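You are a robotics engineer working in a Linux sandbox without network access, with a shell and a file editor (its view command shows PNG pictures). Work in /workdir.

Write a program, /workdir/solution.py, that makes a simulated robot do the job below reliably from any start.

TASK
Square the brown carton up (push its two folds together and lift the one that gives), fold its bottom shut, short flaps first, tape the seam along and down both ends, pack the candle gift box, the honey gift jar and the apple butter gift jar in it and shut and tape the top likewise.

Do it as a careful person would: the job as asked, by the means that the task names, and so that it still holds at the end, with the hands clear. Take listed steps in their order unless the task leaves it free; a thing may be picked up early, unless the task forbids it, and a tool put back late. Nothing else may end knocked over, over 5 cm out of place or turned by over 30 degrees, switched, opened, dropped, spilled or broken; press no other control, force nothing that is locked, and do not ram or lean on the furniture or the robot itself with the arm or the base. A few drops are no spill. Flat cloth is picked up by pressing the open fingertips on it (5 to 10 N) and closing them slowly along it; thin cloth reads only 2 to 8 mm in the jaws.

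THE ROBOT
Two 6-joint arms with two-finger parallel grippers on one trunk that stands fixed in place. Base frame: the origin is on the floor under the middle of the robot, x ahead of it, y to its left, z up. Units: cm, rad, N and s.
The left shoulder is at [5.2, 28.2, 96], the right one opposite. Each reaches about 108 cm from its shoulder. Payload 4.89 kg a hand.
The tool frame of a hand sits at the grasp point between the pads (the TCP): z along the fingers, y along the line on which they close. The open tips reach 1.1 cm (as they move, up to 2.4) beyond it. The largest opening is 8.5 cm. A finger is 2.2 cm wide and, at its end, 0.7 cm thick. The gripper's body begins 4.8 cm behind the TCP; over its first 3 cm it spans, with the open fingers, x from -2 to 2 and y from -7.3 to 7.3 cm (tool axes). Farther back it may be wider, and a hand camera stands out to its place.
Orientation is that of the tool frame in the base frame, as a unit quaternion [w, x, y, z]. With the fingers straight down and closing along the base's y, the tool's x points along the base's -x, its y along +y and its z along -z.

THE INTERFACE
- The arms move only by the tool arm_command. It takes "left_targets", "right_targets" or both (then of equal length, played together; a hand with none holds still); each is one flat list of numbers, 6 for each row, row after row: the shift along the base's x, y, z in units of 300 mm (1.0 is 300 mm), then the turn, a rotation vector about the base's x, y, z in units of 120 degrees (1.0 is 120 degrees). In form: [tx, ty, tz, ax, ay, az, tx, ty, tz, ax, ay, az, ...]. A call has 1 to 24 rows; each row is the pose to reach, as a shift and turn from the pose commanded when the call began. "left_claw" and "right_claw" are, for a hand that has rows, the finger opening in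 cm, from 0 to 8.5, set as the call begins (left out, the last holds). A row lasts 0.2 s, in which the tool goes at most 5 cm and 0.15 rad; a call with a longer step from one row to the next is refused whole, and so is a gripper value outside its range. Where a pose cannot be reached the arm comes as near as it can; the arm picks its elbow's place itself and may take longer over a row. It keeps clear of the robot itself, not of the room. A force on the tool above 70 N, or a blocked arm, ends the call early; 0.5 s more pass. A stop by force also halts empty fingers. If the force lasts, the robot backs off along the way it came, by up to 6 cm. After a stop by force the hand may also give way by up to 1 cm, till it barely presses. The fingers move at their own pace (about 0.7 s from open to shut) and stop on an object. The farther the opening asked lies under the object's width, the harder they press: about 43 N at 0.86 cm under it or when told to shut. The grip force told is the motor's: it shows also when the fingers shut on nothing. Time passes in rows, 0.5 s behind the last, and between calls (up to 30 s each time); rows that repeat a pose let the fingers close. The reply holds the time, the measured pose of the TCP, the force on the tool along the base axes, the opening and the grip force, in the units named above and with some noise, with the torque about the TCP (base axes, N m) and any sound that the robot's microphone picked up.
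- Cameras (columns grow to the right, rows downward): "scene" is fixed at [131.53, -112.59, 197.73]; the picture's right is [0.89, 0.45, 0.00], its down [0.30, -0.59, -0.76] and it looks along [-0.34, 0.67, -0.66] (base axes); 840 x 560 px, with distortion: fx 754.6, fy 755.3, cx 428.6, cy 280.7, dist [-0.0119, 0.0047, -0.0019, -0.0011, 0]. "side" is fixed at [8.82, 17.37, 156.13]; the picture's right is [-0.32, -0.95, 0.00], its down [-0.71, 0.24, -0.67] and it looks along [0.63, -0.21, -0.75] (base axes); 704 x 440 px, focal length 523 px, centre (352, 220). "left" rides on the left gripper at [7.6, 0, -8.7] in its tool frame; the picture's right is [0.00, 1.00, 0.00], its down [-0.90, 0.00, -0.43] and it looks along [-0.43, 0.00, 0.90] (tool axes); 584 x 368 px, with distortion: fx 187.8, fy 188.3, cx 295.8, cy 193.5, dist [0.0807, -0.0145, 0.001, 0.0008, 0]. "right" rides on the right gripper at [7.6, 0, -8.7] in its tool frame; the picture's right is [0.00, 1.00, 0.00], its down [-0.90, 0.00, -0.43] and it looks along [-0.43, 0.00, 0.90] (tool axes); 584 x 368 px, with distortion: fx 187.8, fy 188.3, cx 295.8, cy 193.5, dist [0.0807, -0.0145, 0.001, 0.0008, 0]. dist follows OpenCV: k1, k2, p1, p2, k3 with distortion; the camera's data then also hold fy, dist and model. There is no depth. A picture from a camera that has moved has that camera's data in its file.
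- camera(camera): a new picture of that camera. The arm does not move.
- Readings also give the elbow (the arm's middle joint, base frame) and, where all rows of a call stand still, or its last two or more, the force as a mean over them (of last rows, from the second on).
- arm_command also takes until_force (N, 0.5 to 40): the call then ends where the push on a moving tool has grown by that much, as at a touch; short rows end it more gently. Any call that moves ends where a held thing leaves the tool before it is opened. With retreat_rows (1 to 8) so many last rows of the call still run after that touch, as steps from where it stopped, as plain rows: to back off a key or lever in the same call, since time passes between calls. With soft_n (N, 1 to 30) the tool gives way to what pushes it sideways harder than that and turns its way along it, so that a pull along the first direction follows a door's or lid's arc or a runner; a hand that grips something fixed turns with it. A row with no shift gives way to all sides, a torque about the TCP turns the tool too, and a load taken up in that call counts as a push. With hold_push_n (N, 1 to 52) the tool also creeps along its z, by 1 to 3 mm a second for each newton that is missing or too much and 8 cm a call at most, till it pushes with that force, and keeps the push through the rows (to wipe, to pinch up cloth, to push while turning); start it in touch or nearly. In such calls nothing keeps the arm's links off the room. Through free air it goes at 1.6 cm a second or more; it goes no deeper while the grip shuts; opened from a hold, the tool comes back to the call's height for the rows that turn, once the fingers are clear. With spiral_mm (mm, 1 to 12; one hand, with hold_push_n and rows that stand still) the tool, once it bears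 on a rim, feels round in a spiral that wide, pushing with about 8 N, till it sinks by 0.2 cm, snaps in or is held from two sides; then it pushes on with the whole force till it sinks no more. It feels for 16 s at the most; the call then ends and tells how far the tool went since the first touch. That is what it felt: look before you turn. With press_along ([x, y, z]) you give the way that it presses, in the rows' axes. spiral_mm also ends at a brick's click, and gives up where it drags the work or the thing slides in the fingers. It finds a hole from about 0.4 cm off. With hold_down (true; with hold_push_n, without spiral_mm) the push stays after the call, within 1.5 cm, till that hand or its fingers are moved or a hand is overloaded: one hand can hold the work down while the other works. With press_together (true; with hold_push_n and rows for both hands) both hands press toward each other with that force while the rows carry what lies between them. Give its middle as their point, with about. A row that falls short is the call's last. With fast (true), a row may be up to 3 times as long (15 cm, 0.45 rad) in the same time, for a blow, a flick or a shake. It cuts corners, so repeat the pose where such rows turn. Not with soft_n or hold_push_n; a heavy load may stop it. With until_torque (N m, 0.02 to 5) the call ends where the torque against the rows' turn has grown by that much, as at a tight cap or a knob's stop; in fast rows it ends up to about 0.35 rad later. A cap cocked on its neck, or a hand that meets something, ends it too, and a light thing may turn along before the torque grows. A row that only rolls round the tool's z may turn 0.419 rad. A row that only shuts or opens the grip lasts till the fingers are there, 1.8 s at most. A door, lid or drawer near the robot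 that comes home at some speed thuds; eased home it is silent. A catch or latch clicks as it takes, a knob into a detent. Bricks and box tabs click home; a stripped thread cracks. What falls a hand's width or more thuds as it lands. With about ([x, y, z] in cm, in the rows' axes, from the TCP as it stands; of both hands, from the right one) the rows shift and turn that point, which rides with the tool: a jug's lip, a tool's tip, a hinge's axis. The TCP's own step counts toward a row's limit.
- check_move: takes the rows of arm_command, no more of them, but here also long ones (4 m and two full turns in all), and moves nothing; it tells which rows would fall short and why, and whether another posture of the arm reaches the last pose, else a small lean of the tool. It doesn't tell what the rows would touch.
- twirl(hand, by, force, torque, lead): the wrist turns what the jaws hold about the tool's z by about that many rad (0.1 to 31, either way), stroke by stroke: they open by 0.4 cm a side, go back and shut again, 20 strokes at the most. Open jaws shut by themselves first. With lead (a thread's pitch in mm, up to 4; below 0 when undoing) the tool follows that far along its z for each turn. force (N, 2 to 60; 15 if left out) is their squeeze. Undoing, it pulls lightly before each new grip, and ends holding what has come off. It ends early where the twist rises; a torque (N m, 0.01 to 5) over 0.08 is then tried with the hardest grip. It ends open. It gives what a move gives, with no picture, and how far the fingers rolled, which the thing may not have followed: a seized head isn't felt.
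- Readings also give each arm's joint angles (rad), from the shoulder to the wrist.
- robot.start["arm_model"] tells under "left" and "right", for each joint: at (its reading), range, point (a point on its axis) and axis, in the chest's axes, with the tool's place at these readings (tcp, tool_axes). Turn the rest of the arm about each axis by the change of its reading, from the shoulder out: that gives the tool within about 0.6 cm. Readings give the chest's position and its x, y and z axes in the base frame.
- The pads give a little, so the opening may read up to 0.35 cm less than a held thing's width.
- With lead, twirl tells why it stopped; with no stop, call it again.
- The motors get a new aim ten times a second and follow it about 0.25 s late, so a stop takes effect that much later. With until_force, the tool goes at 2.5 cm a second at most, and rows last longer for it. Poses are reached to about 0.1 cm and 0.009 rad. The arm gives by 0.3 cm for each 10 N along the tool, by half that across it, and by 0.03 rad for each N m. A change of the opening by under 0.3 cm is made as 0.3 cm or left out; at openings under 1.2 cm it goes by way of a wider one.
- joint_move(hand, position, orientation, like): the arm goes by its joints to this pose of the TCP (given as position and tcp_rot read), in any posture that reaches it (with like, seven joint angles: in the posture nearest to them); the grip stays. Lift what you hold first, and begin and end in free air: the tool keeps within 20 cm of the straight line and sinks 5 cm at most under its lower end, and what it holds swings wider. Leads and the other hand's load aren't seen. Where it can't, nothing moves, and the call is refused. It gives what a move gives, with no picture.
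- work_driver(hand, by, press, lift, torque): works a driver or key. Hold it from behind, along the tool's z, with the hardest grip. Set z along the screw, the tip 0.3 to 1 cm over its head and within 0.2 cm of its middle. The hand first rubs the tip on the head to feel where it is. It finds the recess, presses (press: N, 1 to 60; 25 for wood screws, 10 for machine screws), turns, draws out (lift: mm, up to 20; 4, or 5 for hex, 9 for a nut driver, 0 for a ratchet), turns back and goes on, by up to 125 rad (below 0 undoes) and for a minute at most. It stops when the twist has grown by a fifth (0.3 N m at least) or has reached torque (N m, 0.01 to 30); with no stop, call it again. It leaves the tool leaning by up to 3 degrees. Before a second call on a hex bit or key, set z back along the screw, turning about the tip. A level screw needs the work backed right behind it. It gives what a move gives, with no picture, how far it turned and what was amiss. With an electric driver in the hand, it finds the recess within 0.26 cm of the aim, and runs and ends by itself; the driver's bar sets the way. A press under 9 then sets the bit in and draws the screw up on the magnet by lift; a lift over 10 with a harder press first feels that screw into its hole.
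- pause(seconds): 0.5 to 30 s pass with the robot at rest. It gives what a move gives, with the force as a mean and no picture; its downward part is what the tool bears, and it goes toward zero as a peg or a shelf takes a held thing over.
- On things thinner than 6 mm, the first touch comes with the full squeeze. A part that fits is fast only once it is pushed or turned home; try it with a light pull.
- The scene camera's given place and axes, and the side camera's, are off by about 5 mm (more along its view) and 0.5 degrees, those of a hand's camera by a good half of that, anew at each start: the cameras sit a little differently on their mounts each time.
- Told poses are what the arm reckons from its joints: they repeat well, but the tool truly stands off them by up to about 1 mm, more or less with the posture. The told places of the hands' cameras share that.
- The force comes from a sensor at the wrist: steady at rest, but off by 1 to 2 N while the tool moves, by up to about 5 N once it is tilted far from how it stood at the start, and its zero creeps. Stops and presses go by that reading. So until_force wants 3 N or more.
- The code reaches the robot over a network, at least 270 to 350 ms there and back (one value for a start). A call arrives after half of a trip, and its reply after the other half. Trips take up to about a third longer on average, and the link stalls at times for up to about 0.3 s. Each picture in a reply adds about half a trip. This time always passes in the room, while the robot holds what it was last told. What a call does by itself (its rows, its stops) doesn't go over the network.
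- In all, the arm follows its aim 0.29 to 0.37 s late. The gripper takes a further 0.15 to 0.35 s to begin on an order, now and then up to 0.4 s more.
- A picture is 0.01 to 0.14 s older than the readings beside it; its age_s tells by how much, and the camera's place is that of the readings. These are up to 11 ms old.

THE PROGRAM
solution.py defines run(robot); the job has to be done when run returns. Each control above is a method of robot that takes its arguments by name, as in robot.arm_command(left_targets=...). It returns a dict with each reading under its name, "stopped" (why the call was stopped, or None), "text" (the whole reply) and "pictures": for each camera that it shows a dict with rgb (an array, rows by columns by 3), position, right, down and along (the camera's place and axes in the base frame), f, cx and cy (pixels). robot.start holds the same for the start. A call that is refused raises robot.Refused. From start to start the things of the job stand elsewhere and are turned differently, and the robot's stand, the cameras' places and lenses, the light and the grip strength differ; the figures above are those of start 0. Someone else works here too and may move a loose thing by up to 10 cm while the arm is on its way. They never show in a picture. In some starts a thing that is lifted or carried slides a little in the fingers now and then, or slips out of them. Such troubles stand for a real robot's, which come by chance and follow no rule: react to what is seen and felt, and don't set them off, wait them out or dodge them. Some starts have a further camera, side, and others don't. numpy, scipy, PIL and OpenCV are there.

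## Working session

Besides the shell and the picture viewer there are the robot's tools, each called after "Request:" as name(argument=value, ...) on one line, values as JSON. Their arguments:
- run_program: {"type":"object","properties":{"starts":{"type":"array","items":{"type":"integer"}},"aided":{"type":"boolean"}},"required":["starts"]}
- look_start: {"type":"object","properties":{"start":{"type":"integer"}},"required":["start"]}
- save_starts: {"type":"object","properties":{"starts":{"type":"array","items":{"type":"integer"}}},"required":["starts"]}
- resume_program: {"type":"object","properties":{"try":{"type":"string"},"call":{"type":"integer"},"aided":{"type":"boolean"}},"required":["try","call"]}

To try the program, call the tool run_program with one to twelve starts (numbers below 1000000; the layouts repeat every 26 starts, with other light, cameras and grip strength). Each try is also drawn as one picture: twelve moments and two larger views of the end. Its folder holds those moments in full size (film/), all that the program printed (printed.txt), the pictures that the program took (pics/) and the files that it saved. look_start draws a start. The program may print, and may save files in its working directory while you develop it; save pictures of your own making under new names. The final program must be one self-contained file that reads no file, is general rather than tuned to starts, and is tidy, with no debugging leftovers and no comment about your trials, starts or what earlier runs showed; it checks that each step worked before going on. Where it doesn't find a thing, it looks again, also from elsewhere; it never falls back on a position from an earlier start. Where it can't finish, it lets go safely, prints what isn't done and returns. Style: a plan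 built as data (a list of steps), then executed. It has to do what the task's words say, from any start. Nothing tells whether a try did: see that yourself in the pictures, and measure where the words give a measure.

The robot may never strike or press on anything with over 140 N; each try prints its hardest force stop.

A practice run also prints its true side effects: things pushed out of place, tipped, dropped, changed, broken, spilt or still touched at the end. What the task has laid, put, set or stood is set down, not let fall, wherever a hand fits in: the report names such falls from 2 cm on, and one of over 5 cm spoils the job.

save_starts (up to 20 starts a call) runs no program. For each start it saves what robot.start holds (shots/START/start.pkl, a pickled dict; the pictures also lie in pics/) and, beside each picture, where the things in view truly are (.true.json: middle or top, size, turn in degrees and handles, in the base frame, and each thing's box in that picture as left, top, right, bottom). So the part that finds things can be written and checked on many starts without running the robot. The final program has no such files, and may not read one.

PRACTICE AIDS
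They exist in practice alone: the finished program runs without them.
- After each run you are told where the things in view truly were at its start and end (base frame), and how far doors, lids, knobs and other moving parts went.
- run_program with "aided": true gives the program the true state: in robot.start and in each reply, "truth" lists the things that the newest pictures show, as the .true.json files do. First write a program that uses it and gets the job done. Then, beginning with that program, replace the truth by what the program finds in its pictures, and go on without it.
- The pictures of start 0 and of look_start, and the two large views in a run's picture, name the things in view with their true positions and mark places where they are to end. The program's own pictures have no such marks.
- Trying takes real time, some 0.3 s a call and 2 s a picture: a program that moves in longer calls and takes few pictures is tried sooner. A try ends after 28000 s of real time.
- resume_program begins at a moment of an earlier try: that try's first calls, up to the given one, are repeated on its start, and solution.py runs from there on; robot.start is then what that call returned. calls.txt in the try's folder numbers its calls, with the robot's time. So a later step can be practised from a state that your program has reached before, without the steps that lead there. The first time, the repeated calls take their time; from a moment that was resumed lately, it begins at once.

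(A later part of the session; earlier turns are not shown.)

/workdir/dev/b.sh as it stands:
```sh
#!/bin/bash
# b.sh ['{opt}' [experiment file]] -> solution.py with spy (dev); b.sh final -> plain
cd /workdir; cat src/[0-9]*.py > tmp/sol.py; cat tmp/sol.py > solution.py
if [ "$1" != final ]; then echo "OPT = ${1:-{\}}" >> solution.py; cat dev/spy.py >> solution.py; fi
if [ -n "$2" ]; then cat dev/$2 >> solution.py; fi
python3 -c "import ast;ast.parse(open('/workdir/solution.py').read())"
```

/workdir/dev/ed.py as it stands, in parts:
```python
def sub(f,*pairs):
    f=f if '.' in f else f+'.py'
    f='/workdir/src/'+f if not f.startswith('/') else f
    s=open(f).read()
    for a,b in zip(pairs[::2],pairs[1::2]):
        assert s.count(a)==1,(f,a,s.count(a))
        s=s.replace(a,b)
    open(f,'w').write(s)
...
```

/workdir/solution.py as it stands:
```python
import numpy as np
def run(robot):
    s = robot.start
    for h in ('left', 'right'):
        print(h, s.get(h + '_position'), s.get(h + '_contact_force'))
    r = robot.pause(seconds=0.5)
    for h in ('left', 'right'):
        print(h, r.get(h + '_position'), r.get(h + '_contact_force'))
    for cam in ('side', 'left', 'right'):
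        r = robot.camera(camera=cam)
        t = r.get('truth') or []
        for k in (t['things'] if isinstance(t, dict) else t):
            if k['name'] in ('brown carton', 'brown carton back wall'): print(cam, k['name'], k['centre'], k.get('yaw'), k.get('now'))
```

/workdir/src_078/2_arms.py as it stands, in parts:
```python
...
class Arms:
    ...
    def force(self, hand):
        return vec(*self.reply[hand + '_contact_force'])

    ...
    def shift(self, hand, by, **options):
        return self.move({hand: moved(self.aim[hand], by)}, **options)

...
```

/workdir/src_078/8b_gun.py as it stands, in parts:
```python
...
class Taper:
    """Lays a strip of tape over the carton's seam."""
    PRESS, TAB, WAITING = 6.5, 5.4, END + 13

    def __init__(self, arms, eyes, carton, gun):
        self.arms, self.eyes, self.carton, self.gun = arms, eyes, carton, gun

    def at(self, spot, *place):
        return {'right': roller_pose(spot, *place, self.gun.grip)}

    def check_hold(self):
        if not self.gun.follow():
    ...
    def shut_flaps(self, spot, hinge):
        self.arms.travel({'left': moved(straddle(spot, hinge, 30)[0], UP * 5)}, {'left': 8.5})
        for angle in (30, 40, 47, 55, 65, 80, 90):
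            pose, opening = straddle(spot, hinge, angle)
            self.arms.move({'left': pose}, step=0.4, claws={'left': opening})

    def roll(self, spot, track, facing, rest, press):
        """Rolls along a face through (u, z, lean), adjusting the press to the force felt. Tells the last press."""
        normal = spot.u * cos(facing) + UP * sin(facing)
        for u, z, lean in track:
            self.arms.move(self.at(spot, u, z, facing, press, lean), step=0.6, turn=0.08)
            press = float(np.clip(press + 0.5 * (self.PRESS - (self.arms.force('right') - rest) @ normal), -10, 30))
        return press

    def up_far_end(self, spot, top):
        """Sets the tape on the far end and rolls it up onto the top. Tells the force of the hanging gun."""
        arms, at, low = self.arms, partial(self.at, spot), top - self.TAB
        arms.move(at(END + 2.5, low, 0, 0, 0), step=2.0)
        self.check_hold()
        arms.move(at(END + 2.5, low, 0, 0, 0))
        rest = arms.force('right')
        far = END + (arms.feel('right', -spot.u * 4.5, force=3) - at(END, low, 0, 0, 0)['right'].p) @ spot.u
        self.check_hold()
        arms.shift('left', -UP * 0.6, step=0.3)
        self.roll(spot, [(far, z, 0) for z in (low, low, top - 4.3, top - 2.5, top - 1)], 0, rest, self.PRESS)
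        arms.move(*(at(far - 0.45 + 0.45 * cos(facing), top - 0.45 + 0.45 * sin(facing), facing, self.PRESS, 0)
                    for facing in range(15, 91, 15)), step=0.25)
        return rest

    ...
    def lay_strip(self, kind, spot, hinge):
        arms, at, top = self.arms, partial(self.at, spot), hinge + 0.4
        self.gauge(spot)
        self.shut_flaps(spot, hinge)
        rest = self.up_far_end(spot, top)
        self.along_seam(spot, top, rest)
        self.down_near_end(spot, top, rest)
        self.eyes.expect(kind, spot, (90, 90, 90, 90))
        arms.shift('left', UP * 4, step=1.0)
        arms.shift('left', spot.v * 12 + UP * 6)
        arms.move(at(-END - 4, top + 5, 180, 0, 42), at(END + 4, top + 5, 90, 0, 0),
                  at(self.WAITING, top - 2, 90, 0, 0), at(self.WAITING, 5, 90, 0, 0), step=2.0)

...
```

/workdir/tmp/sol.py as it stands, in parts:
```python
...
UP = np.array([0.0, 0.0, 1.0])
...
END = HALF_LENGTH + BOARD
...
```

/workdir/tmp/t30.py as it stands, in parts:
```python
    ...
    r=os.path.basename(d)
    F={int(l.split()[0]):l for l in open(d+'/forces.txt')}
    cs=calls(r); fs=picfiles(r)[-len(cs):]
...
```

Request:
resume_program(try="084_start120", call=273)

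```text
start 120: the program ran to its end; ended at 708 s after 4 calls; force stops 0; side effects: gift carton back bottom is still touched; gift carton front bottom is still touched; gift gun is still touched; picture: runs/087_start120/film.png
truly, at the start (base frame, cm): brown carton middle [73.4, -11.1, 74.2], turned 16.0 degrees; candle gift box middle [65.1, 15.1, 75.6], turned 74.0 degrees; brown carton inside top [74.8, -15.8, 81.8], turned 16.0 degrees; honey gift jar middle [51.4, -3.1, 77.0], turned -9.0 degrees; apple butter gift jar middle [44.4, 3.8, 77.0], turned 86.0 degrees; brown carton left bottom flap middle [72.6, -20.7, 74.8], turned to 0.0 degrees (shut 90.0, open 0.0); brown carton front bottom flap middle [76.0, -20.1, 74.2], turned to 0.0 degrees (shut 90.0, open 0.0); brown carton left wall middle [70.0, -12.1, 74.8], turned to 2.0 degrees (shut 90.0, open 0.0); brown carton left top flap middle [67.5, -3.4, 74.8], turned to 0.0 degrees (shut 90.0, open 0.0); brown carton front top flap middle [70.7, -2.1, 74.2], turned to 0.0 degrees (shut 90.0, open 0.0); brown carton back bottom flap middle [90.4, -15.8, 75.1], turned to 0.0 degrees (shut 90.0, open 0.0); brown carton back top flap middle [85.1, 2.2, 75.1], turned to 0.0 degrees (shut 90.0, open 0.0); brown carton back wall middle [87.8, -6.8, 75.1], turned to 178.0 degrees (shut 90.0, open 0.0); brown carton right bottom flap middle [93.7, -14.4, 74.4], turned to -0.0 degrees (shut 90.0, open 0.0); red tape gun middle [99.6, -27.9, 76.9], turned 60.0 degrees
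truly, at the end (base frame, cm): brown carton middle [60.7, -12.8, 87.1], turned -44.0 degrees; candle gift box middle [71.5, 30.0, 75.6], turned -1.0 degrees; brown carton inside top [66.0, -7.2, 92.1], turned -44.0 degrees; honey gift jar middle [55.6, 32.0, 77.0], turned 11.0 degrees; apple butter gift jar middle [45.4, 24.0, 77.0], turned 128.0 degrees; brown carton left bottom flap middle [60.7, -2.1, 92.2], turned to 91.3 degrees (shut 90.0, open 0.0); brown carton back bottom flap middle [68.7, -4.4, 92.8], turned to 88.3 degrees (shut 90.0, open 0.0); brown carton front bottom flap middle [63.3, -10.0, 92.8], turned to 88.3 degrees (shut 90.0, open 0.0); red tape gun middle [78.1, -18.3, 108.1], turned -65.0 degrees; brown carton right bottom flap middle [71.3, -12.3, 92.3], turned to 90.4 degrees (shut 90.0, open 0.0); brown carton left wall middle [57.9, 0.5, 87.1], turned to 90.0 degrees (shut 90.0, open 0.0); brown carton back wall middle [71.3, -1.7, 87.1], turned to 90.0 degrees (shut 90.0, open 0.0); brown carton right wall middle [74.1, -14.9, 87.1], turned to 90.0 degrees (shut 90.0, open 0.0); brown carton left top flap middle [57.9, 0.5, 78.2], turned to 0.4 degrees (shut 90.0, open 0.0); brown carton front top flap middle [60.8, -12.7, 77.8], turned to 1.1 degrees (shut 90.0, open 0.0); brown carton back top flap middle [71.3, -1.7, 77.8], turned to 0.7 degrees (shut 90.0, open 0.0)
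truly, parts that move: brown carton left bottom flap turns from 90 (shut) to 0 (open) degrees: 0 at the start, 0 to 150.4 on the way, 91.3 at the end; brown carton front bottom flap turns from 90 (shut) to 0 (open) degrees: 0 at the start, 0 to 90.4 on the way, 88.3 at the end; brown carton left wall turns from 90 (shut) to 0 (open) degrees: 2 at the start, 2 to 133.1 on the way, 90 at the end; brown carton left top flap turns from 90 (shut) to 0 (open) degrees: 0 at the start, 0 to 0.4 on the way, 0.4 at the end; brown carton front top flap turns from 90 (shut) to 0 (open) degrees: 0 at the start, 0 to 1.4 on the way, 1.1 at the end; brown carton back bottom flap turns from 90 (shut) to 0 (open) degrees: 0 at the start, 0 to 90.3 on the way, 88.3 at the end; brown carton back top flap turns from 90 (shut) to 0 (open) degrees: 0 at the start, -0.1 to 0.8 on the way, 0.7 at the end; brown carton back wall turns from 90 (shut) to 0 (open) degrees: 178 at the start, 46.9 to 178 on the way, 90 at the end
left [63.77, -5.09, 95.53] [-2.1, 1.5, 7.2]
right [76.48, -17.3, 113.49] [3.2, -2.5, -1.4]
left [63.77, -5.09, 95.53] [-2.0, 0.8, 6.3]
right [76.48, -17.31, 113.5] [3.2, -2.6, -1.2]
```

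```bash
cd /workdir; cp tmp/solution_083.py solution.py; ls -d runs/*/forces.txt | tail -40 | tr '\n' ' ' | sed 's#runs/##g; s#/forces.txt##g'; echo; f=$(ls runs/076*/forces.txt | head -1); grep -n "shut_flaps\|up_far_end\|along_seam" $f | head -32 | cut -d' ' -f3- | sed 's/  */ /g' | cut -c1-130
```

```text
063_start44 063_start45 063_start46 063_start47 064_start44 065_start44 066_start38 067_start38 068_start46 069_start46 070_start46 071_start30 071_start39 071_start41 071_start44 071_start48 071_start49 071_start50 071_start51 071_start56 071_start65 073_start51 074_start51 075_start51 075_start77 076_start52 076_start53 076_start54 076_start55 076_start57 076_start58 076_start59 076_start60 076_start61 076_start62 076_start63 076_start64 079_start1 079_start82 081_start82 
shut_flaps.travel l [-2.8 0.2 29.9] F[0 1 0] w8.5 g0 r [28.4 -2. 23.5] F[ 1 0 -4] w2.2 g29 
lay_strip.shut_flaps l [-2.7 0.2 25. ] F[1 1 0] w8.5 g0 r [28.4 -2. 23.5] F[ 0 0 -4] w2.2 g29 
lay_strip.shut_flaps l [-2.8 0.2 24.5] F[1 1 0] w8.5 g0 r [28.4 -2. 23.5] F[ 0 0 -4] w2.2 g29 
lay_strip.shut_flaps l [-2.9 0.2 24.4] F[1 1 0] w7.3 g0 r [28.4 -2. 23.5] F[ 0 0 -4] w2.2 g29 
lay_strip.shut_flaps l [-3.1 0.2 24.1] F[1 1 2] w6.3 g1 r [28.4 -2. 23.5] F[ 0 0 -4] w2.2 g29 
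lay_strip.shut_flaps l [-3.1 0.2 23.6] F[0 0 4] w5.0 g1 r [28.4 -2. 23.5] F[ 0 0 -3] w2.2 g29 
lay_strip.shut_flaps l [-3.2 0.2 22.6] F[1 1 7] w4.0 g0 r [28.4 -2. 23.5] F[ 0 0 -4] w2.2 g29 
lay_strip.shut_flaps l [-3.2 0.2 21.7] F[2 1 8] w3.7 g0 r [28.4 -2. 23.5] F[ 0 0 -4] w2.2 g29 
lay_strip.up_far_end l [-3.2 0.1 21.7] F[3 1 8] w3.7 g0 r [19.2 -1.5 32.7] F[ 0 0 -3] w2.2 g29 
lay_strip.up_far_end l [-3.2 0.1 21.7] F[3 1 7] w3.7 g0 r [19.2 -1.5 32.7] F[ 0 0 -3] w2.2 g29 
up_far_end.feel l [-3.2 0.2 22. ] F[0 0 5] w3.7 g0 r [15.8 -1.2 32.8] F[ 1 1 -4] w2.2 g29 stopped in row 14 (right hand): the forc
lay_strip.up_far_end l [-3.2 0.2 21.5] F[1 1 8] w3.7 g0 r [15.9 -1.3 32.7] F[ 2 0 -4] w2.2 g28 
up_far_end.roll l [-3.3 0.2 21.5] F[-3 1 8] w3.7 g0 r [15.4 -1.3 32.7] F[ 8 0 -3] w2.2 g29 
up_far_end.roll l [-3.3 0.2 21.5] F[-3 1 8] w3.7 g0 r [15.4 -1.3 32.7] F[ 7 0 -3] w2.2 g28 
up_far_end.roll l [-3.3 0.2 21.5] F[-3 1 8] w3.7 g1 r [15.4 -1.4 33.8] F[ 7 -1 -4] w2.2 g29 
up_far_end.roll l [-3.3 0.2 21.5] F[-3 1 8] w3.7 g0 r [15.4 -1.4 35.5] F[ 7 -1 -4] w2.2 g28 heard: rip
up_far_end.roll l [-3.3 0.2 21.5] F[-3 1 8] w3.7 g0 r [15.4 -1.4 37. ] F[ 7 -1 -4] w2.2 g29 heard: rip
lay_strip.up_far_end l [-3.3 0.2 21.4] F[-2 1 6] w3.7 g0 r [14.3 -1.3 39.4] F[5 0 4] w2.2 g29 heard: rip
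along_seam.roll l [-3.3 0.2 21.4] F[-1 1 6] w3.7 g0 r [14. -1.3 39.3] F[1 0 4] w2.2 g28 
along_seam.roll l [-3.3 0.2 21.4] F[-1 1 6] w3.7 g0 r [12.5 -1.2 39.3] F[1 0 5] w2.2 g29 heard: rip
along_seam.roll l [-3.3 0.2 21.4] F[-1 1 6] w3.7 g0 r [10.1 -1.1 39.3] F[1 0 4] w2.2 g29 heard: rip
along_seam.roll l [-3.3 0.2 21.4] F[-1 1 6] w3.7 g0 r [ 7.1 -0.9 39.3] F[0 1 5] w2.2 g29 heard: rip
lay_strip.along_seam l [-3.2 0.1 24.1] F[ 1 0 -1] w3.7 g0 r [ 7.1 -0.9 39.3] F[0 0 5] w2.2 g29 
lay_strip.along_seam l [-10.6 10.6 27.1] F[1 0 0] w3.7 g0 r [ 7.1 -0.9 39.3] F[1 0 5] w2.2 g29 
along_seam.swing l [-8.8 13.9 24.7] F[ 2 -1 1] w0.0 g22 r [ 7.1 -0.9 39.3] F[1 0 4] w2.2 g29 
lay_strip.along_seam l [-4.2 7.7 22.2] F[2 0 1] w0.0 g21 r [ 7.1 -0.9 39.3] F[1 1 4] w2.2 g29 
lay_strip.along_seam l [-4.3 7.8 20.8] F[-3 -2 24] w0.0 g21 r [ 7.1 -0.9 39.3] F[1 1 4] w2.2 g29 
along_seam.roll l [-4.3 7.8 20.8] F[-2 -1 23] w0.0 g22 r [ 1.3 -0.6 39.6] F[0 1 4] w2.2 g29 heard: rip
along_seam.roll l [-4.3 7.8 20.8] F[-3 -1 24] w0.0 g22 r [-4.8 -0.2 39.5] F[1 0 5] w2.2 g29 heard: rip, rip
along_seam.roll l [-4.3 7.8 20.8] F[-2 0 24] w0.0 g22 r [-10.5 0.1 39. ] F[ 1 -1 3] w2.2 g29 heard: rip, rip
along_seam.roll l [-4.3 7.8 20.8] F[-2 0 24] w0.0 g21 r [-15. 0.3 38.2] F[1 0 3] w2.2 g29 heard: rip
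along_seam.roll l [-4.3 7.8 20.8] F[-2 0 24] w0.0 g22 r [-18.3 0.5 37.7] F[1 0 3] w2.2 g28 heard: rip
```

```bash
cd /workdir; rm -rf src_083; cp -r src src_083; cd dev; python3 - <<'E'
from ed import *
sub('8b_gun.py',"    PRESS, TAB, WAITING = 6.5, 5.4, END + 13\n","    PRESS, HOLD, TAB, WAITING = 6.5, 17.0, 5.4, END + 13\n",
"""    def roll(self, spot, track, facing, rest, press):
""",'''    def hold_down(self):
        """Presses the left hand on the shut flaps, firmly enough that the roller cannot push the carton away."""
        for _ in range(5):
            missing = self.HOLD - self.arms.force('left')[2]
            if missing < 3:
                return
            self.arms.shift('left', -UP * min(0.03 * missing, 0.4), step=0.3)

    def roll(self, spot, track, facing, rest, press):
''',
"        arms.shift('left', -UP * 0.6, step=0.3)\n","        self.hold_down()\n",
"        self.shut_flaps(spot, hinge)\n","        self.shut_flaps(spot, hinge)\n        self.hold_down()\n")
E
cd ..; diff src_083/8b_gun.py src/8b_gun.py; grep -n "def force" -A3 src/2_arms.py; grep -n "def play" -A32 src/2_arms.py; dev/b.sh '{}'
```

```text
332c332
<     PRESS, TAB, WAITING = 6.5, 5.4, END + 13
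---
>     PRESS, HOLD, TAB, WAITING = 6.5, 17.0, 5.4, END + 13
358a359,366
>     def hold_down(self):
>         """Presses the left hand on the shut flaps, firmly enough that the roller cannot push the carton away."""
>         for _ in range(5):
>             missing = self.HOLD - self.arms.force('left')[2]
>             if missing < 3:
>                 return
>             self.arms.shift('left', -UP * min(0.03 * missing, 0.4), step=0.3)
> 
376c384
<         arms.shift('left', -UP * 0.6, step=0.3)
---
>         self.hold_down()
417a426
>         self.hold_down()
145:    def force(self, hand):
146-        return vec(*self.reply[hand + '_contact_force'])
147-
148-    def opening(self, hand):
171:    def play(self, paths, claws=None, until=None):
172-        """Plays rows of poses, as many for each hand. Tells whether a touch of `until` newtons ended them."""
173-        count, done = len(next(iter(paths.values()))), 0
174-        extras = {hand + '_claw': float(opening) for hand, opening in (claws or {}).items()}
175-        while done < count:
176-            call = dict(extras, until_force=until) if until else dict(extras)
177-            for hand, path in paths.items():
178-                start = self.aim[hand]
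179-                call[hand + '_targets'] = [float(x) for pose in path[done:done + 24]
180-                                           for x in (*(pose.p - start.p) / 30, *twist(start.R, pose.R) * 3 / math.tau)]
181-            try:
182-                reply = self.robot.arm_command(**call)
183-            except self.robot.Refused as refusal:
184-                raise Trouble(f'a move was refused: {refusal}')
185-            self.reply, extras = reply, {}
186-            stopped, short = reply['stopped'], 'out of reach' in reply['text']
187-            self.aim.update({hand: path[done:done + 24][-1] for hand, path in paths.items()})
188-            self.aim.update({hand: self.pose(hand) for hand in (HANDS if stopped else paths if short else ())})
189-            self.take_reply(reply)
190-            if stopped and until and 'force on the tool changed' in stopped:
191-                return True
192-            if stopped and 'left the tool' not in stopped:
193-                raise Trouble(f'an arm was stopped: {stopped}')
194-            if stopped:
195-                done += max(int(re.search(r'row (\d+)', stopped)[1]) - 1, 0)
196-            else:
197-                done += 24
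198-                if short and any(norm(self.aim[hand].p - path[:done][-1].p) > 0.7 for hand, path in paths.items()):
199-                    raise Trouble('a pose was out of reach')
200-        return False
201-
202-    def move(self, *stations, step=3.0, turn=0.12, claws=None, until=None):
203-        """Goes straight through stations, each with a pose for one hand or both; gently with a thing in hand."""
```

Request:
run_program(starts=[120,108,113,97])

```text
start 120: the program ran to its end; ended at 1269 s after 488 calls; force stops 0; side effects: none; picture: runs/088_start120/film.png
truly, at the start (base frame, cm): brown carton middle [73.4, -11.1, 74.2], turned 16.0 degrees; candle gift box middle [65.1, 15.1, 75.6], turned 74.0 degrees; brown carton inside top [74.8, -15.8, 81.8], turned 16.0 degrees; honey gift jar middle [51.4, -3.1, 77.0], turned -9.0 degrees; apple butter gift jar middle [44.4, 3.8, 77.0], turned 86.0 degrees; brown carton left bottom flap middle [72.6, -20.7, 74.8], turned to 0.0 degrees (shut 90.0, open 0.0); brown carton front bottom flap middle [76.0, -20.1, 74.2], turned to 0.0 degrees (shut 90.0, open 0.0); brown carton left wall middle [70.0, -12.1, 74.8], turned to 2.0 degrees (shut 90.0, open 0.0); brown carton left top flap middle [67.5, -3.4, 74.8], turned to 0.0 degrees (shut 90.0, open 0.0); brown carton front top flap middle [70.7, -2.1, 74.2], turned to 0.0 degrees (shut 90.0, open 0.0); brown carton back bottom flap middle [90.4, -15.8, 75.1], turned to 0.0 degrees (shut 90.0, open 0.0); brown carton back top flap middle [85.1, 2.2, 75.1], turned to 0.0 degrees (shut 90.0, open 0.0); brown carton back wall middle [87.8, -6.8, 75.1], turned to 178.0 degrees (shut 90.0, open 0.0); brown carton right bottom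 flap middle [93.7, -14.4, 74.4], turned to -0.0 degrees (shut 90.0, open 0.0); red tape gun middle [99.6, -27.9, 76.9], turned 60.0 degrees
truly, at the end (base frame, cm): brown carton middle [71.8, -2.0, 79.7], turned -46.0 degrees; candle gift box middle [70.4, -11.8, 76.3], turned 46.0 degrees; brown carton inside top [66.2, -7.3, 74.8], turned -46.0 degrees; honey gift jar middle [68.4, -5.0, 77.4], turned 56.0 degrees; apple butter gift jar middle [64.4, -9.0, 77.4], turned -11.0 degrees; brown carton back top flap middle [63.6, -10.1, 85.3], turned to 90.3 degrees (shut 90.0, open 0.0); brown carton right top flap middle [71.4, -12.7, 84.7], turned to 93.4 degrees (shut 90.0, open 0.0); brown carton back wall middle [60.8, -12.8, 79.7], turned to 90.6 degrees (shut 90.0, open 0.0); brown carton right wall middle [74.0, -15.4, 79.7], turned to 89.4 degrees (shut 90.0, open 0.0)
truly, parts that move: brown carton left bottom flap turns from 90 (shut) to 0 (open) degrees: 0 at the start, 0 to 151.6 on the way, 89.7 at the end; brown carton front bottom flap turns from 90 (shut) to 0 (open) degrees: 0 at the start, 0 to 90.4 on the way, 90 at the end; brown carton left wall turns from 90 (shut) to 0 (open) degrees: 2 at the start, 2 to 133.2 on the way, 89.4 at the end; brown carton left top flap turns from 90 (shut) to 0 (open) degrees: 0 at the start, 0 to 147 on the way, 90.5 at the end; brown carton front top flap turns from 90 (shut) to 0 (open) degrees: 0 at the start, -79.9 to 90.4 on the way, 90.3 at the end; brown carton back bottom flap turns from 90 (shut) to 0 (open) degrees: 0 at the start, 0 to 90.4 on the way, 90 at the end; brown carton back top flap turns from 90 (shut) to 0 (open) degrees: 0 at the start, -78.9 to 90.4 on the way, 90.3 at the end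; brown carton back wall turns from 90 (shut) to 0 (open) degrees: 178 at the start, 46.8 to 178 on the way, 90.6 at the end

start 108: the program ran to its end; ended at 1430 s after 512 calls; force stops 0; side effects: none; picture: runs/088_start108/film.png
truly, at the start (base frame, cm): brown carton middle [38.5, -50.5, 74.2], turned -88.0 degrees; candle gift box middle [45.9, -13.2, 75.6], turned -161.0 degrees; brown carton inside top [33.5, -50.7, 81.8], turned -88.0 degrees; honey gift jar middle [47.9, -29.1, 77.0], turned 128.0 degrees; apple butter gift jar middle [35.1, -27.9, 77.0], turned 146.0 degrees; brown carton back wall middle [39.0, -65.5, 75.1], turned to 178.0 degrees (shut 90.0, open 0.0); brown carton back top flap middle [48.4, -65.2, 75.1], turned to 0.0 degrees (shut 90.0, open 0.0); brown carton front top flap middle [47.9, -50.2, 74.2], turned to 0.0 degrees (shut 90.0, open 0.0); brown carton left top flap middle [47.4, -46.7, 74.8], turned to 0.0 degrees (shut 90.0, open 0.0); brown carton left wall middle [38.4, -47.0, 74.8], turned to 2.0 degrees (shut 90.0, open 0.0); brown carton right top flap middle [48.1, -68.7, 74.4], turned to -0.0 degrees (shut 90.0, open 0.0); brown carton right wall middle [39.2, -69.0, 74.4], turned to 2.0 degrees (shut 90.0, open 0.0); brown carton back bottom flap middle [29.7, -65.9, 75.1], turned to 0.0 degrees (shut 90.0, open 0.0); brown carton front bottom flap middle [29.1, -50.9, 74.2], turned to 0.0 degrees (shut 90.0, open 0.0); brown carton left bottom flap middle [29.4, -47.4, 74.8], turned to 0.0 degrees (shut 90.0, open 0.0); brown carton right bottom flap middle [30.2, -69.4, 74.4], turned to -0.0 degrees (shut 90.0, open 0.0)
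truly, at the end (base frame, cm): brown carton middle [63.4, -7.1, 79.7], turned -52.0 degrees; candle gift box middle [61.2, -16.7, 76.3], turned -140.0 degrees; brown carton inside top [57.4, -11.8, 74.8], turned -52.0 degrees; honey gift jar middle [60.0, -9.4, 77.4], turned 166.0 degrees; apple butter gift jar middle [54.8, -13.4, 77.4], turned -16.0 degrees; brown carton right top flap middle [62.0, -17.9, 84.8], turned to 91.3 degrees (shut 90.0, open 0.0); brown carton back top flap middle [54.6, -14.6, 85.3], turned to 90.3 degrees (shut 90.0, open 0.0); brown carton right wall middle [64.4, -20.8, 79.7], turned to 88.2 degrees (shut 90.0, open 0.0); brown carton back wall middle [51.6, -16.9, 79.7], turned to 91.8 degrees (shut 90.0, open 0.0); brown carton front top flap middle [60.4, -9.4, 85.3], turned to 90.3 degrees (shut 90.0, open 0.0); leaflet middle [74.7, -66.3, 87.3], turned -81.0 degrees; brown carton left top flap middle [53.1, -6.1, 84.8], turned to 91.3 degrees (shut 90.0, open 0.0); brown carton back bottom flap middle [54.6, -14.6, 74.2], turned to 90.0 degrees (shut 90.0, open 0.0)
truly, parts that move: brown carton back wall turns from 90 (shut) to 0 (open) degrees: 178 at the start, 46.2 to 178 on the way, 91.8 at the end; brown carton back top flap turns from 90 (shut) to 0 (open) degrees: 0 at the start, -80.4 to 90.4 on the way, 90.3 at the end; brown carton front top flap turns from 90 (shut) to 0 (open) degrees: 0 at the start, -80.5 to 90.4 on the way, 90.3 at the end; brown carton left top flap turns from 90 (shut) to 0 (open) degrees: 0 at the start, 0 to 150.3 on the way, 91.3 at the end; brown carton left wall turns from 90 (shut) to 0 (open) degrees: 2 at the start, 2 to 133.8 on the way, 88.2 at the end; brown carton right top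 flap turns from 90 (shut) to 0 (open) degrees: -0 at the start, -0 to 150.4 on the way, 91.3 at the end; brown carton right wall turns from 90 (shut) to 0 (open) degrees: 2 at the start, 2 to 133.8 on the way, 88.2 at the end; brown carton back bottom flap turns from 90 (shut) to 0 (open) degrees: 0 at the start, 0 to 90.4 on the way, 90 at the end

start 113: the program ran to its end; ended at 1465 s after 574 calls; force stops 0; side effects: none; picture: runs/088_start113/film.png
truly, at the start (base frame, cm): brown carton middle [70.9, -8.2, 74.2], turned -29.0 degrees; candle gift box middle [86.1, 10.3, 75.6], turned -159.0 degrees; brown carton inside top [68.5, -12.6, 81.8], turned -29.0 degrees; honey gift jar middle [64.2, 12.8, 77.0], turned -163.0 degrees; apple butter gift jar middle [54.4, 17.3, 77.0], turned -157.0 degrees; brown carton left bottom flap middle [63.5, -14.4, 74.8], turned to 0.0 degrees (shut 90.0, open 0.0); brown carton front bottom flap middle [66.4, -16.5, 74.2], turned to 0.0 degrees (shut 90.0, open 0.0); brown carton back bottom flap middle [79.5, -23.6, 75.1], turned to 0.0 degrees (shut 90.0, open 0.0); brown carton right bottom flap middle [82.8, -25.0, 74.4], turned to -0.0 degrees (shut 90.0, open 0.0); brown carton left wall middle [67.8, -6.5, 74.8], turned to 2.0 degrees (shut 90.0, open 0.0); brown carton left top flap middle [72.1, 1.4, 74.8], turned to 0.0 degrees (shut 90.0, open 0.0); brown carton back wall middle [84.0, -15.4, 75.1], turned to 178.0 degrees (shut 90.0, open 0.0); brown carton front top flap middle [75.4, 0.0, 74.2], turned to 0.0 degrees (shut 90.0, open 0.0); brown carton right wall middle [87.1, -17.1, 74.4], turned to 2.0 degrees (shut 90.0, open 0.0)
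truly, at the end (base frame, cm): brown carton middle [72.5, -1.1, 79.7], turned -49.0 degrees; brown carton back top flap middle [63.9, -8.8, 85.3], turned to 90.4 degrees (shut 90.0, open 0.0); brown carton right top flap middle [71.6, -11.8, 84.8], turned to 92.5 degrees (shut 90.0, open 0.0); brown carton back wall middle [61.1, -11.4, 79.7], turned to 90.6 degrees (shut 90.0, open 0.0); brown carton right wall middle [74.2, -14.6, 79.7], turned to 89.4 degrees (shut 90.0, open 0.0)
truly, parts that move: brown carton left bottom flap turns from 90 (shut) to 0 (open) degrees: 0 at the start, 0 to 152.2 on the way, 89.7 at the end; brown carton front bottom flap turns from 90 (shut) to 0 (open) degrees: 0 at the start, 0 to 90.5 on the way, 90 at the end; brown carton back bottom flap turns from 90 (shut) to 0 (open) degrees: 0 at the start, 0 to 90.4 on the way, 90 at the end; brown carton right bottom flap turns from 90 (shut) to 0 (open) degrees: -0 at the start, -0.1 to 149.2 on the way, 89.7 at the end; brown carton left wall turns from 90 (shut) to 0 (open) degrees: 2 at the start, 2 to 133.1 on the way, 89.4 at the end; brown carton left top flap turns from 90 (shut) to 0 (open) degrees: 0 at the start, 0 to 145.9 on the way, 91.2 at the end; brown carton back wall turns from 90 (shut) to 0 (open) degrees: 178 at the start, 46.9 to 178 on the way, 90.6 at the end; brown carton front top flap turns from 90 (shut) to 0 (open) degrees: 0 at the start, -80.2 to 90.4 on the way, 90.4 at the end

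start 97: the program ran to its end; ended at 1182 s after 448 calls; force stops 0; side effects: none; picture: runs/088_start97/film.png
truly, at the start (base frame, cm): brown carton middle [74.1, -10.8, 74.2], turned -8.0 degrees; candle gift box middle [65.9, 26.8, 75.6], turned -51.0 degrees; brown carton inside top [73.5, -15.7, 81.8], turned -8.0 degrees; honey gift jar middle [62.3, 5.5, 77.0], turned 119.0 degrees; apple butter gift jar middle [50.5, 13.0, 77.0], turned -155.0 degrees; brown carton left bottom flap middle [69.5, -19.3, 74.8], turned to 0.0 degrees (shut 90.0, open 0.0); brown carton front bottom flap middle [72.9, -20.1, 74.2], turned to 0.0 degrees (shut 90.0, open 0.0); brown carton left wall middle [70.6, -10.4, 74.8], turned to 2.0 degrees (shut 90.0, open 0.0); brown carton left top flap middle [71.8, -1.4, 74.8], turned to 0.0 degrees (shut 90.0, open 0.0); brown carton front top flap middle [75.4, -1.5, 74.2], turned to 0.0 degrees (shut 90.0, open 0.0); brown carton back bottom flap middle [87.7, -22.1, 75.1], turned to 0.0 degrees (shut 90.0, open 0.0)
truly, at the end (base frame, cm): brown carton middle [71.8, -2.1, 79.7], turned -51.0 degrees; candle gift box middle [69.3, -12.1, 76.3], turned 41.0 degrees; brown carton inside top [65.8, -6.9, 74.8], turned -51.0 degrees; honey gift jar middle [68.0, -4.8, 77.4], turned -163.0 degrees; apple butter gift jar middle [62.9, -8.7, 77.4], turned 84.0 degrees; brown carton right top flap middle [70.5, -13.0, 84.9], turned to 90.3 degrees (shut 90.0, open 0.0); brown carton back top flap middle [63.2, -9.8, 85.3], turned to 90.2 degrees (shut 90.0, open 0.0); brown carton back wall middle [60.2, -12.2, 79.7], turned to 92.5 degrees (shut 90.0, open 0.0); brown carton right wall middle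 [73.0, -15.9, 79.7], turned to 87.5 degrees (shut 90.0, open 0.0)
truly, parts that move: brown carton left bottom flap turns from 90 (shut) to 0 (open) degrees: 0 at the start, 0 to 148.1 on the way, 89.7 at the end; brown carton front bottom flap turns from 90 (shut) to 0 (open) degrees: 0 at the start, 0 to 90.3 on the way, 90 at the end; brown carton left wall turns from 90 (shut) to 0 (open) degrees: 2 at the start, 2 to 134 on the way, 87.5 at the end; brown carton left top flap turns from 90 (shut) to 0 (open) degrees: 0 at the start, 0 to 150.1 on the way, 91.1 at the end; brown carton front top flap turns from 90 (shut) to 0 (open) degrees: 0 at the start, -79.9 to 90.4 on the way, 90.3 at the end; brown carton back bottom flap turns from 90 (shut) to 0 (open) degrees: 0 at the start, 0 to 90.4 on the way, 90 at the end; brown carton right bottom flap turns from 90 (shut) to 0 (open) degrees: -0 at the start, -0.1 to 150.8 on the way, 89.7 at the end; brown carton back wall turns from 90 (shut) to 0 (open) degrees: 178 at the start, 46 to 178 on the way, 92.5 at the end
```

```bash
cd /workdir; for d in $(ls -d runs/088_*); do echo == $d; grep -v "^ *$" $d/log.txt | grep -i "tape\|force\|!!\|done" | cut -c1-140 | head -12; grep "hold_down\|up_far_end.feel\|up_far_end.roll\|along_seam.roll" $d/forces.txt | awk '{print}' | sed -E 's/^[0-9]+ [0-9]+ [a-z_]+\.([a-z_]+) l \[[^]]*\] F\[ *([-0-9]+) +([-0-9]+) +([-0-9]+)\].* F\[ *([-0-9]+) +([-0-9]+) +([-0-9]+)\].*/\1:\4|\5/' | sed 's/hold_down/H/; s/feel/F/; s/roll://' | tr '\n' ' '; echo; done
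```

```text
== runs/088_start108
   !! 23 set_aside.pick ['SLIP z 34 8']
== bring the tape gun within reach call 98 t 240
   !! 166 attempt2.fold_long_flaps ['SLIP z 24 24']
== tape the bottom call 167 t 476
== tape the top call 401 t 1157
   !! 460 lay_strip.along_seam ['SLIP z 15 32']
== leave the tape gun in order call 505 t 1409
The carton is packed and taped.
H:9|-1 H:12|0 H:14|-1 F:6|1 H:8|1 H:12|1 H:16|1 16|7 16|6 15|6 16|5 16|6 15|1 15|1 15|1 15|2 27|1 27|1 27|1 27|0 27|0 H:7|0 H:11|0 H:15|0 F:5|1 H:8|2 H:13|2 H:15|2 15|6 15|6 15|5 15|5 16|6 15|2 15|1 15|1 15|1 18|1 18|1 18|1 18|1 18|1 
== runs/088_start113
== bring the tape gun within reach call 62 t 125
== tape the bottom call 128 t 345
   !! 162 gauge.travel ['SLIP z 30 16']
tape the bottom: the tape gun has slipped from the right hand
   seek 172 tape gun True
== tape the top call 423 t 1124
   !! 497 lay_strip.down_near_end ['heard: snap, rip']
   !! 502 tape.lay_strip ['heard: thud']
tape the top: the tape gun has slipped from the right hand
   seek 512 tape gun True
   seek 530 tape gun True
== leave the tape gun in order call 568 t 1448
H:9|-1 H:12|-1 H:14|-1 H:16|-1 F:7|0 H:8|2 H:12|1 H:14|1 15|7 15|7 15|6 14|7 14|6 14|1 14|1 14|1 14|1 23|1 24|0 23|0 23|0 23|-1 H:9|-1 H:9|-1 H:13|-1 H:15|-1 F:7|0 H:10|1 H:13|1 H:15|1 16|5 15|6 15|5 15|5 15|5 15|0 15|0 15|0 15|0 20|0 20|-1 20|-1 20|-1 20|-1 
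== runs/088_start120
   !! 23 set_down.travel ['SLIP z 8 34']
== bring the tape gun within reach call 86 t 170
== tape the bottom call 162 t 426
== tape the top call 386 t 1030
== leave the tape gun in order call 482 t 1251
The carton is packed and taped.
H:8|-1 H:12|-1 H:15|-1 F:6|0 H:8|0 H:14|1 H:14|1 H:16|1 16|6 16|6 16|5 16|5 16|5 15|0 15|0 15|0 16|0 24|0 24|1 24|1 24|1 24|0 H:8|-1 H:10|-1 H:13|-2 H:16|-1 F:7|0 H:9|1 H:13|0 H:15|0 15|6 15|6 15|5 15|5 15|6 15|0 15|0 15|0 15|1 22|0 22|0 22|1 22|1 22|1 
== runs/088_start97
== bring the tape gun within reach call 44 t 86
== tape the bottom call 110 t 312
== tape the top call 346 t 946
== leave the tape gun in order call 442 t 1165
The carton is packed and taped.
H:8|2 H:12|2 H:15|2 F:6|2 H:8|4 H:12|4 H:14|5 14|11 14|10 14|10 14|10 14|9 14|3 14|3 14|3 14|4 24|4 23|4 23|4 23|4 23|5 H:8|2 H:10|3 H:13|2 H:15|3 F:7|3 H:8|5 H:12|5 H:14|5 14|9 15|9 14|10 15|10 14|10 14|3 14|3 14|4 14|4 19|5 19|4 19|5 18|5 18|5 
```

```bash
cd /workdir; tail -1 runs/088_start113/log.txt; dev/b.sh final; cp solution.py tmp/solution_089.py; awk 'length>120' solution.py | wc -l; grep -n "open(\|truth\|OPT\|spy" solution.py | head
```

```text
The carton is packed and taped.
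0
```

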